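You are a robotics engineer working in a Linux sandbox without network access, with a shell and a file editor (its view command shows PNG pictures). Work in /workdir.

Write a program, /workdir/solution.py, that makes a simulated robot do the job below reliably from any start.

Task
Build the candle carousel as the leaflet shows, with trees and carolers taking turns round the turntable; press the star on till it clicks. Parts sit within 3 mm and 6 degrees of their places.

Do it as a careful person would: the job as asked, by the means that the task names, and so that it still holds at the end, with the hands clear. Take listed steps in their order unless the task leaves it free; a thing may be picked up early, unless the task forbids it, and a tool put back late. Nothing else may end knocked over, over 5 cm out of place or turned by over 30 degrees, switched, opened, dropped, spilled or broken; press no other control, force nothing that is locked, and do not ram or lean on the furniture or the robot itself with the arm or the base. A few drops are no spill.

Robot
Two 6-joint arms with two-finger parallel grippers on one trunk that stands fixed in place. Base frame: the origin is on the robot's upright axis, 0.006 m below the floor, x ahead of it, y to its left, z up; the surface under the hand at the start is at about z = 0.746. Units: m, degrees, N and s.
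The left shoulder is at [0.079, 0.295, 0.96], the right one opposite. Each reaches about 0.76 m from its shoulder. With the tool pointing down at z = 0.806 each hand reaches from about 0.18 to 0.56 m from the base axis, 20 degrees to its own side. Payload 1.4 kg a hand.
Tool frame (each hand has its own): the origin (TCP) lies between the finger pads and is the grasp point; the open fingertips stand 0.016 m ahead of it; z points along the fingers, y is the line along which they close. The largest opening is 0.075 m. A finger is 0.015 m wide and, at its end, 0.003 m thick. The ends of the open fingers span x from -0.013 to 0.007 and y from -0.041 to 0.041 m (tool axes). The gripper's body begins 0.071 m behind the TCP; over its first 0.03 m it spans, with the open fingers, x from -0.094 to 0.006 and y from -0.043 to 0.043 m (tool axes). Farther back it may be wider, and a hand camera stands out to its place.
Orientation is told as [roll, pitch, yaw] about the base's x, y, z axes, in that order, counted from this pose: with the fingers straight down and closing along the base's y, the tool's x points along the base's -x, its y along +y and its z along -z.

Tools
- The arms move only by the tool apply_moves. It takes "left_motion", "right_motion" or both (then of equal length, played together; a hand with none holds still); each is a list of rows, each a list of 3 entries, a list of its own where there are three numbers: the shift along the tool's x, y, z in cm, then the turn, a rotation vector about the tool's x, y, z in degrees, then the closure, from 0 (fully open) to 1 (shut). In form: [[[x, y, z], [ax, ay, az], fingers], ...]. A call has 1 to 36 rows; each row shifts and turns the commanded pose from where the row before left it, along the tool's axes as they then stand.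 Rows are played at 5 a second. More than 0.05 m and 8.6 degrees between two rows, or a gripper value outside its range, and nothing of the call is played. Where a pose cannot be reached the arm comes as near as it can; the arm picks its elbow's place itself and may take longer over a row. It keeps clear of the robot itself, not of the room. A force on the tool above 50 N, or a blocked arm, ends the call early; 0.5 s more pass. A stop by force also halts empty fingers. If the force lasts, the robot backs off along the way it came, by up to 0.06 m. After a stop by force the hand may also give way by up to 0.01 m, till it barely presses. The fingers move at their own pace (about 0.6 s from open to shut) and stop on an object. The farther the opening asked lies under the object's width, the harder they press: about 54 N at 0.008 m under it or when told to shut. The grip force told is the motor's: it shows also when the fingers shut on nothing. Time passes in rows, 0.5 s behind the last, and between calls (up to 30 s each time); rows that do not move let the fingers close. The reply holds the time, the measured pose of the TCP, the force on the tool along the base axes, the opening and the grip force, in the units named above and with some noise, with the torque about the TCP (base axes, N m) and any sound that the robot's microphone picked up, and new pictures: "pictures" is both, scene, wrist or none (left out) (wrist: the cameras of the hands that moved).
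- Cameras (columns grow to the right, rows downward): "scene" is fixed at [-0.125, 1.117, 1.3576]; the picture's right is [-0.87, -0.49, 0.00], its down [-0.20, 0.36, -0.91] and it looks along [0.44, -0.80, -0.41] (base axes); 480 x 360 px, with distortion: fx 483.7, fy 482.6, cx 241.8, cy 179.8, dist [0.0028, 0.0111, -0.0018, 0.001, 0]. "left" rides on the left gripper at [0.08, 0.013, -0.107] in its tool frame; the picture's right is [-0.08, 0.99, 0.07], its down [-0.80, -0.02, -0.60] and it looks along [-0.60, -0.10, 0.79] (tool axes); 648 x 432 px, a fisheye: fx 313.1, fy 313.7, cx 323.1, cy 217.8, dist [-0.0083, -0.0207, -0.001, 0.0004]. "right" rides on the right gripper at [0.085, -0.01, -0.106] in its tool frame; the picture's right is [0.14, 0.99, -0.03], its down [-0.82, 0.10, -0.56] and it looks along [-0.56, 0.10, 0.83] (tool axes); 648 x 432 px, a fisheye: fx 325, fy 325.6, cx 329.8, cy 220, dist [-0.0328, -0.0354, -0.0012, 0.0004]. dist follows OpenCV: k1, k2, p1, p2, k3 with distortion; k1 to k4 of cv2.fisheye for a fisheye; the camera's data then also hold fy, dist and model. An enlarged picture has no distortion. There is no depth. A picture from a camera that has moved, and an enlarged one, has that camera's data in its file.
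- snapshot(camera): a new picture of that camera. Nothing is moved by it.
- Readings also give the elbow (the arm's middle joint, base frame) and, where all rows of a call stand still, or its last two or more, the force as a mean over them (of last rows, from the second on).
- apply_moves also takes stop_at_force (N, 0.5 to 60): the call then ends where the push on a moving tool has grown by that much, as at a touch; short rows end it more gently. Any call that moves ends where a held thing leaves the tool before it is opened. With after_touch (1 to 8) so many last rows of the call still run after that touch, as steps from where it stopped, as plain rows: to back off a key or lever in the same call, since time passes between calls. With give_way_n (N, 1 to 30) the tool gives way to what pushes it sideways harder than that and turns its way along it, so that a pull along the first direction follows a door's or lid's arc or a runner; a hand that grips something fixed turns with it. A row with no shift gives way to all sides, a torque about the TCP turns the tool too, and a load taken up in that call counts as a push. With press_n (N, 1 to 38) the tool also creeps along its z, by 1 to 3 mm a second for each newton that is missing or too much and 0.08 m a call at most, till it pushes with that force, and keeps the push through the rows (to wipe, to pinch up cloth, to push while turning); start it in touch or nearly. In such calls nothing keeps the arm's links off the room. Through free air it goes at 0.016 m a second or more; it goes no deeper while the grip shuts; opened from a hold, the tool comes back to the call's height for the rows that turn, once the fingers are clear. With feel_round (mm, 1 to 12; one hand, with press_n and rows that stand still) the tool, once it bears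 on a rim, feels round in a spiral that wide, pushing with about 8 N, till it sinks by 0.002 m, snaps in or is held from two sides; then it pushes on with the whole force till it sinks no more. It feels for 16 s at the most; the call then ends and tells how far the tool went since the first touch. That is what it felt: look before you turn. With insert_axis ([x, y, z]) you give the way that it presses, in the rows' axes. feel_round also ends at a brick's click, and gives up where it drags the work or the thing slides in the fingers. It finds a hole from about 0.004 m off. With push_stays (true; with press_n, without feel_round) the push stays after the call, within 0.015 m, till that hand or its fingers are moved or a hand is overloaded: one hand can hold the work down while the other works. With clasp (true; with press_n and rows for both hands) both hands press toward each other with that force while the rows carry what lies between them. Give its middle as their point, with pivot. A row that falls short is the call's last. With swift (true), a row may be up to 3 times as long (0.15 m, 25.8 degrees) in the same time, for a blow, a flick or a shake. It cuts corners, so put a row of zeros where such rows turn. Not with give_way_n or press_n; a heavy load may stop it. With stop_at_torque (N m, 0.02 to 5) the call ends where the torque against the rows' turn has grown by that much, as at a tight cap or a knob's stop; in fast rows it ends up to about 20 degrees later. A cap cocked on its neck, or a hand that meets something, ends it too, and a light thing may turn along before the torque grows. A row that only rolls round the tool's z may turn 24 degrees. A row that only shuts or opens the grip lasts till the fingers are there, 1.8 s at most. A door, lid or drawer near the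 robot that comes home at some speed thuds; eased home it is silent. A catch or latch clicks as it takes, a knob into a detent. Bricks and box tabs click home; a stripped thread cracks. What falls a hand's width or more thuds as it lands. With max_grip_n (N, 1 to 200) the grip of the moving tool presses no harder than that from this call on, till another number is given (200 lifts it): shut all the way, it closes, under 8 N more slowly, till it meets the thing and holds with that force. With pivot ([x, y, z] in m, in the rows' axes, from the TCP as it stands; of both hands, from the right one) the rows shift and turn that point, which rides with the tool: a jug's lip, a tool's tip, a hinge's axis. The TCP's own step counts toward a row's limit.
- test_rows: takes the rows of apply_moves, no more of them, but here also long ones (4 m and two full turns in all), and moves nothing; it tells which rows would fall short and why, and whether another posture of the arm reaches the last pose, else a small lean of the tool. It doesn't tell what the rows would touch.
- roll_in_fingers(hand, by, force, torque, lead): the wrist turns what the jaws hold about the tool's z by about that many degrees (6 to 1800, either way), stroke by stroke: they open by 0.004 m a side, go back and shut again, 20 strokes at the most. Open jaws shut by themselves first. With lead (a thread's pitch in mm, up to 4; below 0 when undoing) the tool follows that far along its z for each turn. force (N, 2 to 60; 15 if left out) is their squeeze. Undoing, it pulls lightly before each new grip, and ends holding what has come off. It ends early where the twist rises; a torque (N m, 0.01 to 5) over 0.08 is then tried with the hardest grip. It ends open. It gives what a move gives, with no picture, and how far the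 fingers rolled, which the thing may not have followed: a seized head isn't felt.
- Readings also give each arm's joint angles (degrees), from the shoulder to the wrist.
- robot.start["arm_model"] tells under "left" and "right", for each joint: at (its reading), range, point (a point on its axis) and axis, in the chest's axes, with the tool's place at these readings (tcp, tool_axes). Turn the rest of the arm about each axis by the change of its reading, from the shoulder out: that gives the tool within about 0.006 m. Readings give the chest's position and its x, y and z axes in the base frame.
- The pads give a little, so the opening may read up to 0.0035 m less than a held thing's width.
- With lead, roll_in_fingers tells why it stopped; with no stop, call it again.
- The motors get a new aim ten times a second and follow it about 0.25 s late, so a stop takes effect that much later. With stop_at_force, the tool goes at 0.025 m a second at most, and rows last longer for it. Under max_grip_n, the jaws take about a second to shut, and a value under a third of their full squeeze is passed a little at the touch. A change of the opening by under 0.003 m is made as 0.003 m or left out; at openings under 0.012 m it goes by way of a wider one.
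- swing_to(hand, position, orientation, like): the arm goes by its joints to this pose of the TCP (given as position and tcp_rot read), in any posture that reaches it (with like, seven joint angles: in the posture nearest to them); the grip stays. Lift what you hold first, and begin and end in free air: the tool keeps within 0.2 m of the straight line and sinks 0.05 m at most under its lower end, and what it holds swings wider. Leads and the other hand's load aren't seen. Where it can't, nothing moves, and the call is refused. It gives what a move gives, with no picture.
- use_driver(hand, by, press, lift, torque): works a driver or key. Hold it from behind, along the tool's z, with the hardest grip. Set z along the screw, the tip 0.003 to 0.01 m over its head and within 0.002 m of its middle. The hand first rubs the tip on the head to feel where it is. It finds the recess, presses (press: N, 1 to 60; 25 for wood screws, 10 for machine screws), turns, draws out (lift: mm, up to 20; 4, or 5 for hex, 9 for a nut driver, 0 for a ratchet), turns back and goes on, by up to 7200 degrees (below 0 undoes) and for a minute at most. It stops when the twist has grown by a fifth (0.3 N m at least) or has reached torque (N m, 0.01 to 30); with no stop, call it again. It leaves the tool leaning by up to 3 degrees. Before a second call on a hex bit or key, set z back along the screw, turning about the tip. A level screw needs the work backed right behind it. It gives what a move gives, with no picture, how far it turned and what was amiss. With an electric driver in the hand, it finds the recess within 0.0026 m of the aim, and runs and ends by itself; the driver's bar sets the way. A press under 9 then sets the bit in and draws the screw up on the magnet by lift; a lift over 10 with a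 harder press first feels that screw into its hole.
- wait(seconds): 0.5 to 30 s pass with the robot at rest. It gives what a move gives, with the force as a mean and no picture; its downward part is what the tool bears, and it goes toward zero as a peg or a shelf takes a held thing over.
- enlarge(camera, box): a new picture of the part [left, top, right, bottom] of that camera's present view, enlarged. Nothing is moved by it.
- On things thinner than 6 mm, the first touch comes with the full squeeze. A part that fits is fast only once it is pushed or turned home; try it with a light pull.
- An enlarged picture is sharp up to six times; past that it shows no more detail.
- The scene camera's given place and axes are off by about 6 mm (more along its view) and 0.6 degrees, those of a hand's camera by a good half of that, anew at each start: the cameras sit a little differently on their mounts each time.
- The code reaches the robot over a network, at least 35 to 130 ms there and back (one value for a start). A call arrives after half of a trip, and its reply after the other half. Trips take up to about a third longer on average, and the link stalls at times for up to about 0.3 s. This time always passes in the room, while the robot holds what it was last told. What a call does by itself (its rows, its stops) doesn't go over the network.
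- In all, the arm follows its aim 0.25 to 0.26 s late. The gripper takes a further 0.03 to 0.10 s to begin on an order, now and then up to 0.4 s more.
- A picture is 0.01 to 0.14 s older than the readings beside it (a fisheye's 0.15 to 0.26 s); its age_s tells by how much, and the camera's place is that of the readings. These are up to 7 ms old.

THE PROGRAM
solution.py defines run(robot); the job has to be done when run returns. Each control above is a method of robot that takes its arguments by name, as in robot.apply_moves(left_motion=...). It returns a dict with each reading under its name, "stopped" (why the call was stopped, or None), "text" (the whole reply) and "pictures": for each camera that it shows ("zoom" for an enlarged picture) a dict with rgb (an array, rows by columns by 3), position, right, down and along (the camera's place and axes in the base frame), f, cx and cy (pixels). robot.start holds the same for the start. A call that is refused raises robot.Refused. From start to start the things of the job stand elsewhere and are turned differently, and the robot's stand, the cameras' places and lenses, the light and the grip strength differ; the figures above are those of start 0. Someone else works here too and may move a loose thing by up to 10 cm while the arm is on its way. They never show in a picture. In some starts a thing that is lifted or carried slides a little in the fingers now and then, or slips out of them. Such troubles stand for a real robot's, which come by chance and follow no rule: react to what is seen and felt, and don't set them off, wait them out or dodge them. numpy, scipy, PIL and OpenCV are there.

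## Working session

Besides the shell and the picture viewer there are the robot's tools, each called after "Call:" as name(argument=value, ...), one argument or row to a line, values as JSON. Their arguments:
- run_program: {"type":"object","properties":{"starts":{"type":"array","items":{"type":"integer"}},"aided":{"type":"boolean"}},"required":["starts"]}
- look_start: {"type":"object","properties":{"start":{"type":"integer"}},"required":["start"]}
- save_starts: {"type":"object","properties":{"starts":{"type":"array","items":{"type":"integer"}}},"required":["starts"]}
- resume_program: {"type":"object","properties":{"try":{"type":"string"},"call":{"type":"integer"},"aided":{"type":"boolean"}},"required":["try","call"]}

Start 0 reads:
time: 0.0
left_position: [0.3233, 0.2257, 0.9658]
left_tcp_rot: [0.2, 0.4, 0.0]
left_contact_force: [0.2, 1.2, 0.4]
left_torque: [-0.01, 0.0, 0.01]
left_opening: 0.075
left_grip_force: 0.1
left_joint angles: [13.6, 10.0, 0.0, 96.9, 73.4, 90.1, 13.6]
left_elbow: [0.124, 0.2839, 1.2202]
right_position: [0.2682, -0.0553, 0.9658]
right_tcp_rot: [0.0, -0.2, 0.1]
right_contact_force: [0.5, 0.1, -1.0]
right_torque: [0.01, 0.0, -0.02]
right_opening: 0.075
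right_grip_force: 0.1
right_joint angles: [44.2, 17.3, 0.0, 87.7, 74.8, 90.1, 44.1]
right_elbow: [0.1308, -0.2311, 1.212]
chest position: [-0.0001, -0.0002, 0.9599]
chest axes: [[1.0, 0.0, 0.0], [0.0, 1.0, 0.0], [0.0, 0.0, 1.0]]
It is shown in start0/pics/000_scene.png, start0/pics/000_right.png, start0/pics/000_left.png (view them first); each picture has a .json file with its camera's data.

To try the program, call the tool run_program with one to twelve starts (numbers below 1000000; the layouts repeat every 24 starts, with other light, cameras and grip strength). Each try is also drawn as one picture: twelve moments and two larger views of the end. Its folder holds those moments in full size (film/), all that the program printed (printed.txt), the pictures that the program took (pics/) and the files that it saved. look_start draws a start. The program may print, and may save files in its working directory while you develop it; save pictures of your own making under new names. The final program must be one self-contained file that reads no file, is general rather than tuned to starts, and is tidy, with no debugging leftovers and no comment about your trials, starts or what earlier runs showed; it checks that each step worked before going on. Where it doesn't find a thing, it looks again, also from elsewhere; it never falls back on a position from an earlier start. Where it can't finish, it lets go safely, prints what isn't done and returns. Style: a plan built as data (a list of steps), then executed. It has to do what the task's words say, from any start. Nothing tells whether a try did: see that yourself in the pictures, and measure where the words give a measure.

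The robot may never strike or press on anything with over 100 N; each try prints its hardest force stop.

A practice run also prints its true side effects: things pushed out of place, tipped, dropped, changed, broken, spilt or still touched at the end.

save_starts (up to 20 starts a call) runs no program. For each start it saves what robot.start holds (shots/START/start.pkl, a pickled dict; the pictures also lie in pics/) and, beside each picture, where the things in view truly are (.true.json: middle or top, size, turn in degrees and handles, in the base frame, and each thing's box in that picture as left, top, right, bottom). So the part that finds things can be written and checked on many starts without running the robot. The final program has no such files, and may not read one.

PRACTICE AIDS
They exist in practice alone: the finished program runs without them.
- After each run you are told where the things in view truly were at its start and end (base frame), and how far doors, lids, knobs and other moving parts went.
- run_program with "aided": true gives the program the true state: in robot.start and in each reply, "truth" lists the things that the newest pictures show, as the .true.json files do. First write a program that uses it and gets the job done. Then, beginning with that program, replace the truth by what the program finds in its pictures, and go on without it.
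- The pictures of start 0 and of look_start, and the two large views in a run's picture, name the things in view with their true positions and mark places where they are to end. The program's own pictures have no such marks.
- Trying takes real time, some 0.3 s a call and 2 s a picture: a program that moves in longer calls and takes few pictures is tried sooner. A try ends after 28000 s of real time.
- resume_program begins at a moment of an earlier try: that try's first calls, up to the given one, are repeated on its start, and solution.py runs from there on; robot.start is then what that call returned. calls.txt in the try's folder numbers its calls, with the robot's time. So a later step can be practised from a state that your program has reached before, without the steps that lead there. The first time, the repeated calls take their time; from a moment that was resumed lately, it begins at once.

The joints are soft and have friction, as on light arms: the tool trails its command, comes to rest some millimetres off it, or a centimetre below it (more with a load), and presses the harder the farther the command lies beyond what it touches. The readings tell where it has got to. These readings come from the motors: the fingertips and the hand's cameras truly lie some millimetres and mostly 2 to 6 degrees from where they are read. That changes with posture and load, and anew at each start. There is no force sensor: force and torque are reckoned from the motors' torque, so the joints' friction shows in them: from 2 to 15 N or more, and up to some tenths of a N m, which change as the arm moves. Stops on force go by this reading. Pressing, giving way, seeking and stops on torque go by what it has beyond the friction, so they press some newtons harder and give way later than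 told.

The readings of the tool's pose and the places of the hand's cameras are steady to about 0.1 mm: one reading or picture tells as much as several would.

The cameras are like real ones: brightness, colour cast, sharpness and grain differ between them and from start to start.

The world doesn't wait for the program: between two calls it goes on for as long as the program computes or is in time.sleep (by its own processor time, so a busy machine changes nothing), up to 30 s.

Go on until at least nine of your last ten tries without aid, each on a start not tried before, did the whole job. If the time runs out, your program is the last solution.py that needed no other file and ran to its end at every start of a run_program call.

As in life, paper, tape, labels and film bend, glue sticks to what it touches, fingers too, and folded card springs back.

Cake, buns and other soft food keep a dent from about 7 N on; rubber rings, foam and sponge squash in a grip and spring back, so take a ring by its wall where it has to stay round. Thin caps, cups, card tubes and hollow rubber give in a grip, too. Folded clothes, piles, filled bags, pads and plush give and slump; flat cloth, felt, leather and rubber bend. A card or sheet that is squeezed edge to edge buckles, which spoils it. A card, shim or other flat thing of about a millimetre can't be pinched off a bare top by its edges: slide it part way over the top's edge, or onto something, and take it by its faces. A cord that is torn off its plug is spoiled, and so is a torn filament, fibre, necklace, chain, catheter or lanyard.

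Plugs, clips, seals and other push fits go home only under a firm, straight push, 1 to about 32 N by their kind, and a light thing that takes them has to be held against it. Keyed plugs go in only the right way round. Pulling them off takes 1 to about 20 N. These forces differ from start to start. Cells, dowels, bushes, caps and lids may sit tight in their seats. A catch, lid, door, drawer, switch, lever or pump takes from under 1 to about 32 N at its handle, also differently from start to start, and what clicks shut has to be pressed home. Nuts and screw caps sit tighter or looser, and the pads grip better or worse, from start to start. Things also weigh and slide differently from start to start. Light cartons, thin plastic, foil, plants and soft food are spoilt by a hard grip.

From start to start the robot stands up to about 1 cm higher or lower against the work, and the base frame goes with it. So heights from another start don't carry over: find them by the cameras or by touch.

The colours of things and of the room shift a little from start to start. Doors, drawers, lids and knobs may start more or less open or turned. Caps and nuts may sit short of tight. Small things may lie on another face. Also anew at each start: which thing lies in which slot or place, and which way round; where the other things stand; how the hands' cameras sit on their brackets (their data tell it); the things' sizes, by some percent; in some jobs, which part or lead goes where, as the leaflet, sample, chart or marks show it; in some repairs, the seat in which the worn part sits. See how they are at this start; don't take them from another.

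```bash
cd /workdir; ls -laR . | head -50; cat start0/pics/*.json; nproc; free -g; python3 -c "import cv2,scipy,numpy;print(cv2.__version__,scipy.__version__,numpy.__version__)"; pip list 2>/dev/null
```

```text
.:
total 16
drwxr-xr-x  4 agent agent 4096 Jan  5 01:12 .
drwxr-xr-x 22 root  root  4096 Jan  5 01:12 ..
drwxr-xr-x  2 agent agent 4096 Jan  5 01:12 pics
drwxr-xr-x  3 agent agent 4096 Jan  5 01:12 start0

./pics:
total 8
drwxr-xr-x 2 agent agent 4096 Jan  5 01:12 .
drwxr-xr-x 4 agent agent 4096 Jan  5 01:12 ..

./start0:
total 12
drwxr-xr-x 3 agent agent 4096 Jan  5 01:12 .
drwxr-xr-x 4 agent agent 4096 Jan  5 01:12 ..
drwxr-xr-x 2 agent agent 4096 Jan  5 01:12 pics

./start0/pics:
total 1068
drwxr-xr-x 2 agent agent   4096 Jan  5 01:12 .
drwxr-xr-x 3 agent agent   4096 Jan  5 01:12 ..
-rw-r--r-- 1 agent agent    273 Jan  1  1970 000_left.json
-rw-r--r-- 1 agent agent 380662 Jan  1  1970 000_left.png
-rw-r--r-- 1 agent agent    277 Jan  1  1970 000_right.json
-rw-r--r-- 1 agent agent 444172 Jan  1  1970 000_right.png
-rw-r--r-- 1 agent agent    275 Jan  1  1970 000_scene.json
-rw-r--r-- 1 agent agent 243120 Jan  1  1970 000_scene.png
{"position": [0.243, 0.2387, 1.0736], "right": [0.076, 0.9948, -0.0667], "down": [0.8007, -0.021, 0.5987], "along": [0.5943, -0.0989, -0.7982], "f": 313.1, "cx": 323.1, "cy": 217.8, "fy": 313.7, "dist": [-0.0083, -0.0207, -0.001, 0.0004], "model": "fisheye", "age_s": 0.21}{"position": [0.1834, -0.0643, 1.0719], "right": [-0.1434, 0.9892, 0.0284], "down": [0.8173, 0.1022, 0.5671], "along": [0.5581, 0.1045, -0.8232], "f": 325.0, "cx": 329.8, "cy": 220.0, "fy": 325.6, "dist": [-0.0328, -0.0354, -0.0012, 0.0004], "model": "fisheye", "age_s": 0.207}{"position": [-0.125, 1.117, 1.3576], "right": [-0.8737, -0.4864, 0.0], "down": [-0.1994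, 0.3582, -0.9121], "along": [0.4437, -0.7969, -0.4099], "f": 483.7, "cx": 241.8, "cy": 179.8, "fy": 482.6, "dist": [0.0028, 0.0111, -0.0018, 0.001, 0], "model": "radial", "age_s": 0.084}2
               total        used        free      shared  buff/cache   available
Mem:               3           0           3           0           0           3
Swap:              0           0           0
4.12.0 1.16.1 2.3.5
```

View /workdir/start0/pics/000_scene.png

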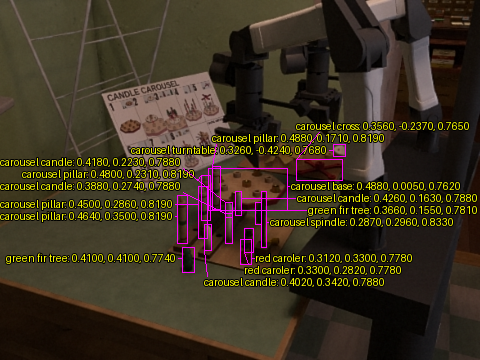

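View /workdir/start0/pics/000_right.png

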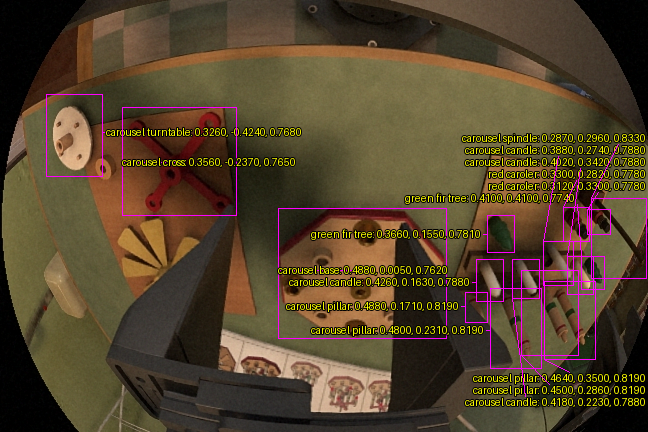

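View /workdir/start0/pics/000_left.png

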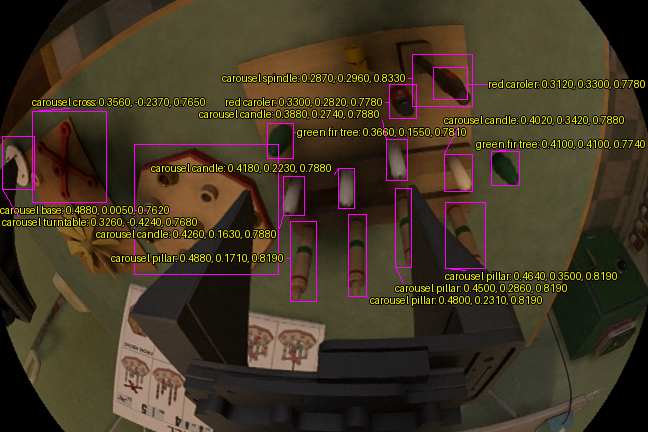

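Call:
save_starts(
  starts=[0,1,2,3,4,5,6,7,8,9,10,11,12,13,14,15,16,17,18,19],
)

```text
shots/0: start.pkl, pics/000_scene.true.json, pics/000_right.true.json, pics/000_left.true.json
shots/1: start.pkl, pics/000_scene.true.json, pics/000_right.true.json, pics/000_left.true.json
shots/2: start.pkl, pics/000_scene.true.json, pics/000_right.true.json, pics/000_left.true.json
shots/3: start.pkl, pics/000_scene.true.json, pics/000_right.true.json, pics/000_left.true.json
shots/4: start.pkl, pics/000_scene.true.json, pics/000_right.true.json, pics/000_left.true.json
shots/5: start.pkl, pics/000_scene.true.json, pics/000_right.true.json, pics/000_left.true.json
shots/6: start.pkl, pics/000_scene.true.json, pics/000_right.true.json, pics/000_left.true.json
shots/7: start.pkl, pics/000_scene.true.json, pics/000_right.true.json, pics/000_left.true.json
shots/8: start.pkl, pics/000_scene.true.json, pics/000_right.true.json, pics/000_left.true.json
shots/9: start.pkl, pics/000_scene.true.json, pics/000_right.true.json, pics/000_left.true.json
shots/10: start.pkl, pics/000_scene.true.json, pics/000_right.true.json, pics/000_left.true.json
shots/11: start.pkl, pics/000_scene.true.json, pics/000_right.true.json, pics/000_left.true.json
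shots/12: start.pkl, pics/000_scene.true.json, pics/000_right.true.json, pics/000_left.true.json
shots/13: start.pkl, pics/000_scene.true.json, pics/000_right.true.json, pics/000_left.true.json
shots/14: start.pkl, pics/000_scene.true.json, pics/000_right.true.json, pics/000_left.true.json
shots/15: start.pkl, pics/000_scene.true.json, pics/000_right.true.json, pics/000_left.true.json
shots/16: start.pkl, pics/000_scene.true.json, pics/000_right.true.json, pics/000_left.true.json
shots/17: start.pkl, pics/000_scene.true.json, pics/000_right.true.json, pics/000_left.true.json
shots/18: start.pkl, pics/000_scene.true.json, pics/000_right.true.json, pics/000_left.true.json
shots/19: start.pkl, pics/000_scene.true.json, pics/000_right.true.json, pics/000_left.true.json
```

```bash
cd /workdir; ls -R shots | head -40; cat shots/0/pics/*true.json
```

```text
shots:
0
1
10
11
12
13
14
15
16
17
18
19
2
3
4
5
6
7
8
9

shots/0:
pics
start.pkl

shots/0/pics:
000_left.json
000_left.png
000_left.true.json
000_right.json
000_right.png
000_right.true.json
000_scene.json
000_scene.png
000_scene.true.json

shots/1:
pics
start.pkl
{"time_s": 0.0, "things": [{"name": "carousel base", "centre": [0.488, 0.005, 0.762], "size": [0.215, 0.215, 0.033], "yaw": -83.0, "tilt": 0, "foot_top_z": [0.746, 0.779], "box": [134, 144, 278, 274]}, {"name": "carousel turntable", "centre": [0.326, -0.424, 0.768], "size": [0.098, 0.098, 0.044], "yaw": 42.0, "tilt": 0, "foot_top_z": [0.746, 0.789], "box": [2, 136, 34, 189]}, {"name": "green fir tree", "centre": [0.41, 0.41, 0.774], "size": [0.025, 0.025, 0.057], "yaw": 41.0, "tilt": 0, "foot_top_z": [0.746, 0.803], "box": [491, 151, 519, 185]}, {"name": "red caroler", "centre": [0.312, 0.33, 0.778], "size": [0.022, 0.022, 0.052], "yaw": 40.0, "tilt": 0, "foot_top_z":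 [0.752, 0.804], "box": [433, 67, 467, 99]}, {"name": "green fir tree", "centre": [0.366, 0.155, 0.781], "size": [0.025, 0.025, 0.057], "yaw": -83.0, "tilt": 0, "foot_top_z": [0.752, 0.809], "box": [267, 123, 293, 158]}, {"name": "red caroler", "centre": [0.33, 0.282, 0.778], "size": [0.022, 0.022, 0.052], "yaw": 74.0, "tilt": 0, "foot_top_z": [0.752, 0.804], "box": [389, 84, 416, 118]}, {"name": "carousel pillar", "centre": [0.464, 0.35, 0.819], "size": [0.018, 0.018, 0.133], "yaw": -34.0, "tilt": 0, "foot_top_z": [0.752, 0.885], "box": [445, 202, 485, 268]}, {"name": "carousel candle", "centre": [0.402, 0.342, 0.788], "size": [0.015, 0.015, 0.072], "yaw": -60.0, "tilt": 0, "foot_top_z": [0.752, 0.824], "box": [444, 154, 472, 191]}, {"name": "carousel pillar", "centre": [0.45, 0.286, 0.819], "size": [0.018, 0.018, 0.133], "yaw": 11.0, "tilt": 0, "foot_top_z": [0.752, 0.885], "box": [395, 188, 411, 267]}, {"name": "carousel candle", "centre": [0.388, 0.274, 0.788], "size": [0.015, 0.015, 0.072], "yaw": -7.0, "tilt": 0, "foot_top_z": [0.752, 0.824], "box": [386, 139, 407, 180]}, {"name": "carousel pillar", "centre": [0.48, 0.231, 0.819], "size": [0.018, 0.018, 0.133], "yaw": -39.0, "tilt": 0, "foot_top_z": [0.752, 0.885], "box": [348, 214, 366, 296]}, {"name": "carousel candle", "centre": [0.418, 0.223, 0.788], "size": [0.015, 0.015, 0.072], "yaw": -130.0, "tilt": 0, "foot_top_z": [0.752, 0.824], "box": [338, 168, 354, 208]}, {"name": "carousel pillar", "centre": [0.488, 0.171, 0.819], "size": [0.018, 0.018, 0.133], "yaw": -83.0, "tilt": 0, "foot_top_z": [0.752, 0.885], "box": [290, 221, 316, 301]}, {"name": "carousel candle", "centre": [0.426, 0.163, 0.788], "size": [0.015, 0.015, 0.072], "yaw": -83.0, "tilt": 0, "foot_top_z": [0.752, 0.824], "box": [283, 176, 304, 215]},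 {"name": "carousel cross", "centre": [0.356, -0.237, 0.765], "size": [0.124, 0.123, 0.025], "yaw": 98.0, "tilt": 0, "foot_top_z": [0.752, 0.777], "box": [32, 111, 106, 202]}, {"name": "carousel spindle", "centre": [0.287, 0.296, 0.833], "size": [0.008, 0.008, 0.162], "yaw": -159.0, "tilt": 0, "foot_top_z": [0.752, 0.914], "box": [412, 54, 472, 106]}]}{"time_s": 0.0, "things": [{"name": "carousel base", "centre": [0.488, 0.005, 0.762], "size": [0.215, 0.215, 0.033], "yaw": -83.0, "tilt": 0, "foot_top_z": [0.746, 0.779], "box": [278, 208, 446, 338]}, {"name": "carousel turntable", "centre": [0.326, -0.424, 0.768], "size": [0.098, 0.098, 0.044], "yaw": 42.0, "tilt": 0, "foot_top_z": [0.746, 0.789], "box": [46, 94, 102, 176]}, {"name": "green fir tree", "centre": [0.41, 0.41, 0.774], "size": [0.025, 0.025, 0.057], "yaw": 41.0, "tilt": 0, "foot_top_z": [0.746, 0.803], "box": [581, 256, 604, 289]}, {"name": "red caroler", "centre": [0.312, 0.33, 0.778], "size": [0.022, 0.022, 0.052], "yaw": 40.0, "tilt": 0, "foot_top_z": [0.752, 0.804], "box": [587, 209, 610, 234]}, {"name": "green fir tree", "centre": [0.366, 0.155, 0.781], "size": [0.025, 0.025, 0.057], "yaw": -83.0, "tilt": 0, "foot_top_z": [0.752, 0.809], "box": [487, 215, 514, 252]}, {"name": "red caroler", "centre": [0.33, 0.282, 0.778], "size": [0.022, 0.022, 0.052], "yaw": 74.0, "tilt": 0, "foot_top_z": [0.752, 0.804], "box": [563, 207, 589, 241]}, {"name": "carousel pillar", "centre": [0.464, 0.35, 0.819], "size": [0.018, 0.018, 0.133], "yaw": -34.0, "tilt": 0, "foot_top_z": [0.752, 0.885], "box": [544, 281, 595, 359]}, {"name": "carousel candle", "centre": [0.402, 0.342, 0.788], "size": [0.015, 0.015, 0.072], "yaw": -60.0, "tilt": 0, "foot_top_z": [0.752, 0.824], "box": [567, 256, 593, 294]}, {"name": "carousel pillar",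 "centre": [0.45, 0.286, 0.819], "size": [0.018, 0.018, 0.133], "yaw": 11.0, "tilt": 0, "foot_top_z": [0.752, 0.885], "box": [521, 270, 578, 355]}, {"name": "carousel candle", "centre": [0.388, 0.274, 0.788], "size": [0.015, 0.015, 0.072], "yaw": -7.0, "tilt": 0, "foot_top_z": [0.752, 0.824], "box": [543, 241, 573, 285]}, {"name": "carousel pillar", "centre": [0.48, 0.231, 0.819], "size": [0.018, 0.018, 0.133], "yaw": -39.0, "tilt": 0, "foot_top_z": [0.752, 0.885], "box": [490, 288, 541, 368]}, {"name": "carousel candle", "centre": [0.418, 0.223, 0.788], "size": [0.015, 0.015, 0.072], "yaw": -130.0, "tilt": 0, "foot_top_z": [0.752, 0.824], "box": [512, 259, 539, 298]}, {"name": "carousel pillar", "centre": [0.488, 0.171, 0.819], "size": [0.018, 0.018, 0.133], "yaw": -83.0, "tilt": 0, "foot_top_z": [0.752, 0.885], "box": [465, 292, 487, 322]}, {"name": "carousel candle", "centre": [0.426, 0.163, 0.788], "size": [0.015, 0.015, 0.072], "yaw": -83.0, "tilt": 0, "foot_top_z": [0.752, 0.824], "box": [476, 259, 503, 301]}, {"name": "carousel cross", "centre": [0.356, -0.237, 0.765], "size": [0.124, 0.123, 0.025], "yaw": 98.0, "tilt": 0, "foot_top_z": [0.752, 0.777], "box": [122, 107, 236, 215]}, {"name": "carousel spindle", "centre": [0.287, 0.296, 0.833], "size": [0.008, 0.008, 0.162], "yaw": -159.0, "tilt": 0, "foot_top_z": [0.752, 0.914], "box": [591, 198, 646, 278]}]}{"time_s": 0.0, "things": [{"name": "carousel base", "centre": [0.488, 0.005, 0.762], "size": [0.215, 0.215, 0.033], "yaw": -83.0, "tilt": 0, "foot_top_z": [0.746, 0.779], "box": [208, 168, 287, 210]}, {"name": "carousel turntable", "centre": [0.326, -0.424, 0.768], "size": [0.098, 0.098, 0.044], "yaw": 42.0, "tilt": 0, "foot_top_z": [0.746, 0.789], "box": [333, 144, 345, 156]}, {"name": "green fir tree", "centre":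 [0.41, 0.41, 0.774], "size": [0.025, 0.025, 0.057], "yaw": 41.0, "tilt": 0, "foot_top_z": [0.746, 0.803], "box": [182, 247, 194, 272]}, {"name": "red caroler", "centre": [0.312, 0.33, 0.778], "size": [0.022, 0.022, 0.052], "yaw": 40.0, "tilt": 0, "foot_top_z": [0.752, 0.804], "box": [240, 239, 251, 264]}, {"name": "green fir tree", "centre": [0.366, 0.155, 0.781], "size": [0.025, 0.025, 0.057], "yaw": -83.0, "tilt": 0, "foot_top_z": [0.752, 0.809], "box": [255, 202, 261, 224]}, {"name": "red caroler", "centre": [0.33, 0.282, 0.778], "size": [0.022, 0.022, 0.052], "yaw": 74.0, "tilt": 0, "foot_top_z": [0.752, 0.804], "box": [244, 228, 253, 252]}, {"name": "carousel pillar", "centre": [0.464, 0.35, 0.819], "size": [0.018, 0.018, 0.133], "yaw": -34.0, "tilt": 0, "foot_top_z": [0.752, 0.885], "box": [177, 195, 187, 243]}, {"name": "carousel candle", "centre": [0.402, 0.342, 0.788], "size": [0.015, 0.015, 0.072], "yaw": -60.0, "tilt": 0, "foot_top_z": [0.752, 0.824], "box": [204, 224, 211, 250]}, {"name": "carousel pillar", "centre": [0.45, 0.286, 0.819], "size": [0.018, 0.018, 0.133], "yaw": 11.0, "tilt": 0, "foot_top_z": [0.752, 0.885], "box": [198, 186, 207, 238]}, {"name": "carousel candle", "centre": [0.388, 0.274, 0.788], "size": [0.015, 0.015, 0.072], "yaw": -7.0, "tilt": 0, "foot_top_z": [0.752, 0.824], "box": [225, 213, 232, 243]}, {"name": "carousel pillar", "centre": [0.48, 0.231, 0.819], "size": [0.018, 0.018, 0.133], "yaw": -39.0, "tilt": 0, "foot_top_z": [0.752, 0.885], "box": [201, 175, 210, 220]}, {"name": "carousel candle", "centre": [0.418, 0.223, 0.788], "size": [0.015, 0.015, 0.072], "yaw": -130.0, "tilt": 0, "foot_top_z": [0.752, 0.824], "box": [225, 202, 232, 217]}, {"name": "carousel pillar", "centre": [0.488, 0.171, 0.819], "size": [0.018, 0.018, 0.133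], "yaw": -83.0, "tilt": 0, "foot_top_z": [0.752, 0.885], "box": [212, 166, 220, 209]}, {"name": "carousel candle", "centre": [0.426, 0.163, 0.788], "size": [0.015, 0.015, 0.072], "yaw": -83.0, "tilt": 0, "foot_top_z": [0.752, 0.824], "box": [235, 191, 241, 215]}, {"name": "carousel cross", "centre": [0.356, -0.237, 0.765], "size": [0.124, 0.123, 0.025], "yaw": 98.0, "tilt": 0, "foot_top_z": [0.752, 0.777], "box": [296, 159, 342, 180]}, {"name": "carousel spindle", "centre": [0.287, 0.296, 0.833], "size": [0.008, 0.008, 0.162], "yaw": -159.0, "tilt": 0, "foot_top_z": [0.752, 0.914], "box": [261, 191, 266, 247]}]}
```

Call:
save_starts(
  starts=[20,21,22,23,24,25,26,27,28,29,30,31,32,33,34,35,36,37,38,39],
)

```text
shots/20: start.pkl, pics/000_scene.true.json, pics/000_right.true.json, pics/000_left.true.json
shots/21: start.pkl, pics/000_scene.true.json, pics/000_right.true.json, pics/000_left.true.json
shots/22: start.pkl, pics/000_scene.true.json, pics/000_right.true.json, pics/000_left.true.json
shots/23: start.pkl, pics/000_scene.true.json, pics/000_right.true.json, pics/000_left.true.json
shots/24: start.pkl, pics/000_scene.true.json, pics/000_right.true.json, pics/000_left.true.json
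shots/25: start.pkl, pics/000_scene.true.json, pics/000_right.true.json, pics/000_left.true.json
shots/26: start.pkl, pics/000_scene.true.json, pics/000_right.true.json, pics/000_left.true.json
shots/27: start.pkl, pics/000_scene.true.json, pics/000_right.true.json, pics/000_left.true.json
shots/28: start.pkl, pics/000_scene.true.json, pics/000_right.true.json, pics/000_left.true.json
shots/29: start.pkl, pics/000_scene.true.json, pics/000_right.true.json, pics/000_left.true.json
shots/30: start.pkl, pics/000_scene.true.json, pics/000_right.true.json, pics/000_left.true.json
shots/31: start.pkl, pics/000_scene.true.json, pics/000_right.true.json, pics/000_left.true.json
shots/32: start.pkl, pics/000_scene.true.json, pics/000_right.true.json, pics/000_left.true.json
shots/33: start.pkl, pics/000_scene.true.json, pics/000_right.true.json, pics/000_left.true.json
shots/34: start.pkl, pics/000_scene.true.json, pics/000_right.true.json, pics/000_left.true.json
shots/35: start.pkl, pics/000_scene.true.json, pics/000_right.true.json, pics/000_left.true.json
shots/36: start.pkl, pics/000_scene.true.json, pics/000_right.true.json, pics/000_left.true.json
shots/37: start.pkl, pics/000_scene.true.json, pics/000_right.true.json, pics/000_left.true.json
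shots/38: start.pkl, pics/000_scene.true.json, pics/000_right.true.json, pics/000_left.true.json
shots/39: start.pkl, pics/000_scene.true.json, pics/000_right.true.json, pics/000_left.true.json
```

```bash
cd /workdir; cat > /tmp/a.py <<'E'
import pickle,json,numpy as np
s=pickle.load(open('shots/0/start.pkl','rb'))
for k,v in s.items():
    if k=='pictures':
        for c,p in v.items(): print(c,{a:(b if a!='rgb' else b.shape) for a,b in p.items()})
    else: print(k,':',v)
E
python3 /tmp/a.py
cat > /tmp/b.py <<'E'
from PIL import Image
for cam,(w,h) in (('scene',(480,360)),('left',(648,432)),('right',(648,432))):
    im=Image.new('RGB',(w*3,h*3))
    for i in range(9):
        im.paste(Image.open(f'shots/{i}/pics/000_{cam}.png'),((i%3)*w,(i//3)*h))
    im.save(f'/tmp/m_{cam}.png')
E
python3 /tmp/b.py
```

```text
stopped : None
text : time: 0.0
left_position: [0.3233, 0.2257, 0.9658]
left_tcp_rot: [0.2, 0.4, 0.0]
left_contact_force: [0.2, 1.2, 0.4]
left_torque: [-0.01, 0.0, 0.01]
left_opening: 0.075
left_grip_force: 0.1
left_joint angles: [13.6, 10.0, 0.0, 96.9, 73.4, 90.1, 13.6]
left_elbow: [0.124, 0.2839, 1.2202]
right_position: [0.2682, -0.0553, 0.9658]
right_tcp_rot: [0.0, -0.2, 0.1]
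right_contact_force: [0.5, 0.1, -1.0]
right_torque: [0.01, 0.0, -0.02]
right_opening: 0.075
right_grip_force: 0.1
right_joint angles: [44.2, 17.3, 0.0, 87.7, 74.8, 90.1, 44.1]
right_elbow: [0.1308, -0.2311, 1.212]
chest position: [-0.0001, -0.0002, 0.9599]
chest axes: [[1.0, 0.0, 0.0], [0.0, 1.0, 0.0], [0.0, 0.0, 1.0]]
time : 0.0
left_position : [0.3233, 0.2257, 0.9658]
left_tcp_rot : [0.2, 0.4, 0.0]
left_contact_force : [0.2, 1.2, 0.4]
left_torque : [-0.01, 0.0, 0.01]
left_opening : 0.075
left_grip_force : 0.1
left_joint angles : [13.6, 10.0, 0.0, 96.9, 73.4, 90.1, 13.6]
left_elbow : [0.124, 0.2839, 1.2202]
right_position : [0.2682, -0.0553, 0.9658]
right_tcp_rot : [0.0, -0.2, 0.1]
right_contact_force : [0.5, 0.1, -1.0]
right_torque : [0.01, 0.0, -0.02]
right_opening : 0.075
right_grip_force : 0.1
right_joint angles : [44.2, 17.3, 0.0, 87.7, 74.8, 90.1, 44.1]
right_elbow : [0.1308, -0.2311, 1.212]
chest position : [-0.0001, -0.0002, 0.9599]
chest axes : [[1.0, 0.0, 0.0], [0.0, 1.0, 0.0], [0.0, 0.0, 1.0]]
scene {'position': array([-0.125 ,  1.117 ,  1.3576]), 'right': array([-0.8737, -0.4864,  0.    ]), 'down': array([-0.1994,  0.3582, -0.9121]), 'along': array([ 0.4437, -0.7969, -0.4099]), 'f': 483.7, 'cx': 241.8, 'cy': 179.8, 'fy': 482.6, 'dist': array([ 0.0028,  0.0111, -0.0018,  0.001 ,  0.    ]), 'model': 'radial', 'age_s': 0.084, 'rgb': (360, 480, 3)}
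right {'position': array([ 0.1834, -0.0643,  1.0719]), 'right': array([-0.1434,  0.9892,  0.0284]), 'down': array([0.8173, 0.1022, 0.5671]), 'along': array([ 0.5581,  0.1045, -0.8232]), 'f': 325.0, 'cx': 329.8, 'cy': 220.0, 'fy': 325.6, 'dist': array([-0.0328, -0.0354, -0.0012,  0.0004]), 'model': 'fisheye', 'age_s': 0.207, 'rgb': (432, 648, 3)}
left {'position': array([0.243 , 0.2387, 1.0736]), 'right': array([ 0.076 ,  0.9948, -0.0667]), 'down': array([ 0.8007, -0.021 ,  0.5987]), 'along': array([ 0.5943, -0.0989, -0.7982]), 'f': 313.1, 'cx': 323.1, 'cy': 217.8, 'fy': 313.7, 'dist': array([-0.0083, -0.0207, -0.001 ,  0.0004]), 'model': 'fisheye', 'age_s': 0.21, 'rgb': (432, 648, 3)}
arm_model : {'left': {'at': [13.59, 10.04, 0.01, 96.93, 73.43, 90.08, 13.63], 'range': [[-148.0, 173.0], [-88.0, 118.0], [0.0, 0.0], [2.0, 175.0], [-88.0, 88.0], [2.0, 178.0], [-118.0, 118.0]], 'point': [[0.06, 0.3, -0.0409], [0.0794, 0.2953, 0.0], [0.0794, 0.2953, 0.0], [0.1242, 0.2845, 0.26], [0.3689, 0.2253, 0.2459], [0.4069, 0.2161, 0.1716], [0.3682, 0.2255, 0.1366]], 'axis': [[0.0, 0.0, -1.0], [0.235, 0.972, 0.0], [0.0, 0.0, 0.0], [0.235, 0.972, 0.0], [0.235, 0.972, 0.0], [0.972, -0.235, -0.0068], [0.0063, -0.003, 1.0]], 'slides': [False, False, False, False, False, False, False], 'tcp': [0.3234, 0.2259, 0.0058], 'tool_axes': [[-1.0, -0.0006, 0.0063], [-0.0005, 1.0, 0.003], [-0.0063, 0.003, -1.0]]}, 'right': {'at': [44.2, 17.32, 0.0, 87.72, 74.78, 90.12, 44.11], 'range': [[-148.0, 173.0], [-88.0, 118.0], [0.0, 0.0], [2.0, 175.0], [-88.0, 88.0], [2.0, 178.0], [-118.0, 118.0]], 'point': [[0.06, -0.3, -0.0409], [0.0743, -0.286, 0.0], [0.0743, -0.286, 0.0], [0.1307, -0.2312, 0.252], [0.3115, -0.0554, 0.2464], [0.34, -0.0278, 0.1725], [0.3118, -0.0553, 0.1371]], 'axis': [[0.0, 0.0, 1.0], [-0.6972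, 0.7169, 0.0], [0.0, 0.0, 0.0], [-0.6972, 0.7169, 0.0], [-0.6972, 0.7169, 0.0], [-0.7169, -0.6972, -0.003], [0.0036, 0.0006, -1.0]], 'slides': [False, False, False, False, False, False, False], 'tcp': [0.2682, -0.0553, 0.0059], 'tool_axes': [[-1.0, -0.0017, -0.0036], [-0.0017, 1.0, 0.0006], [0.0036, 0.0006, -1.0]]}}
```

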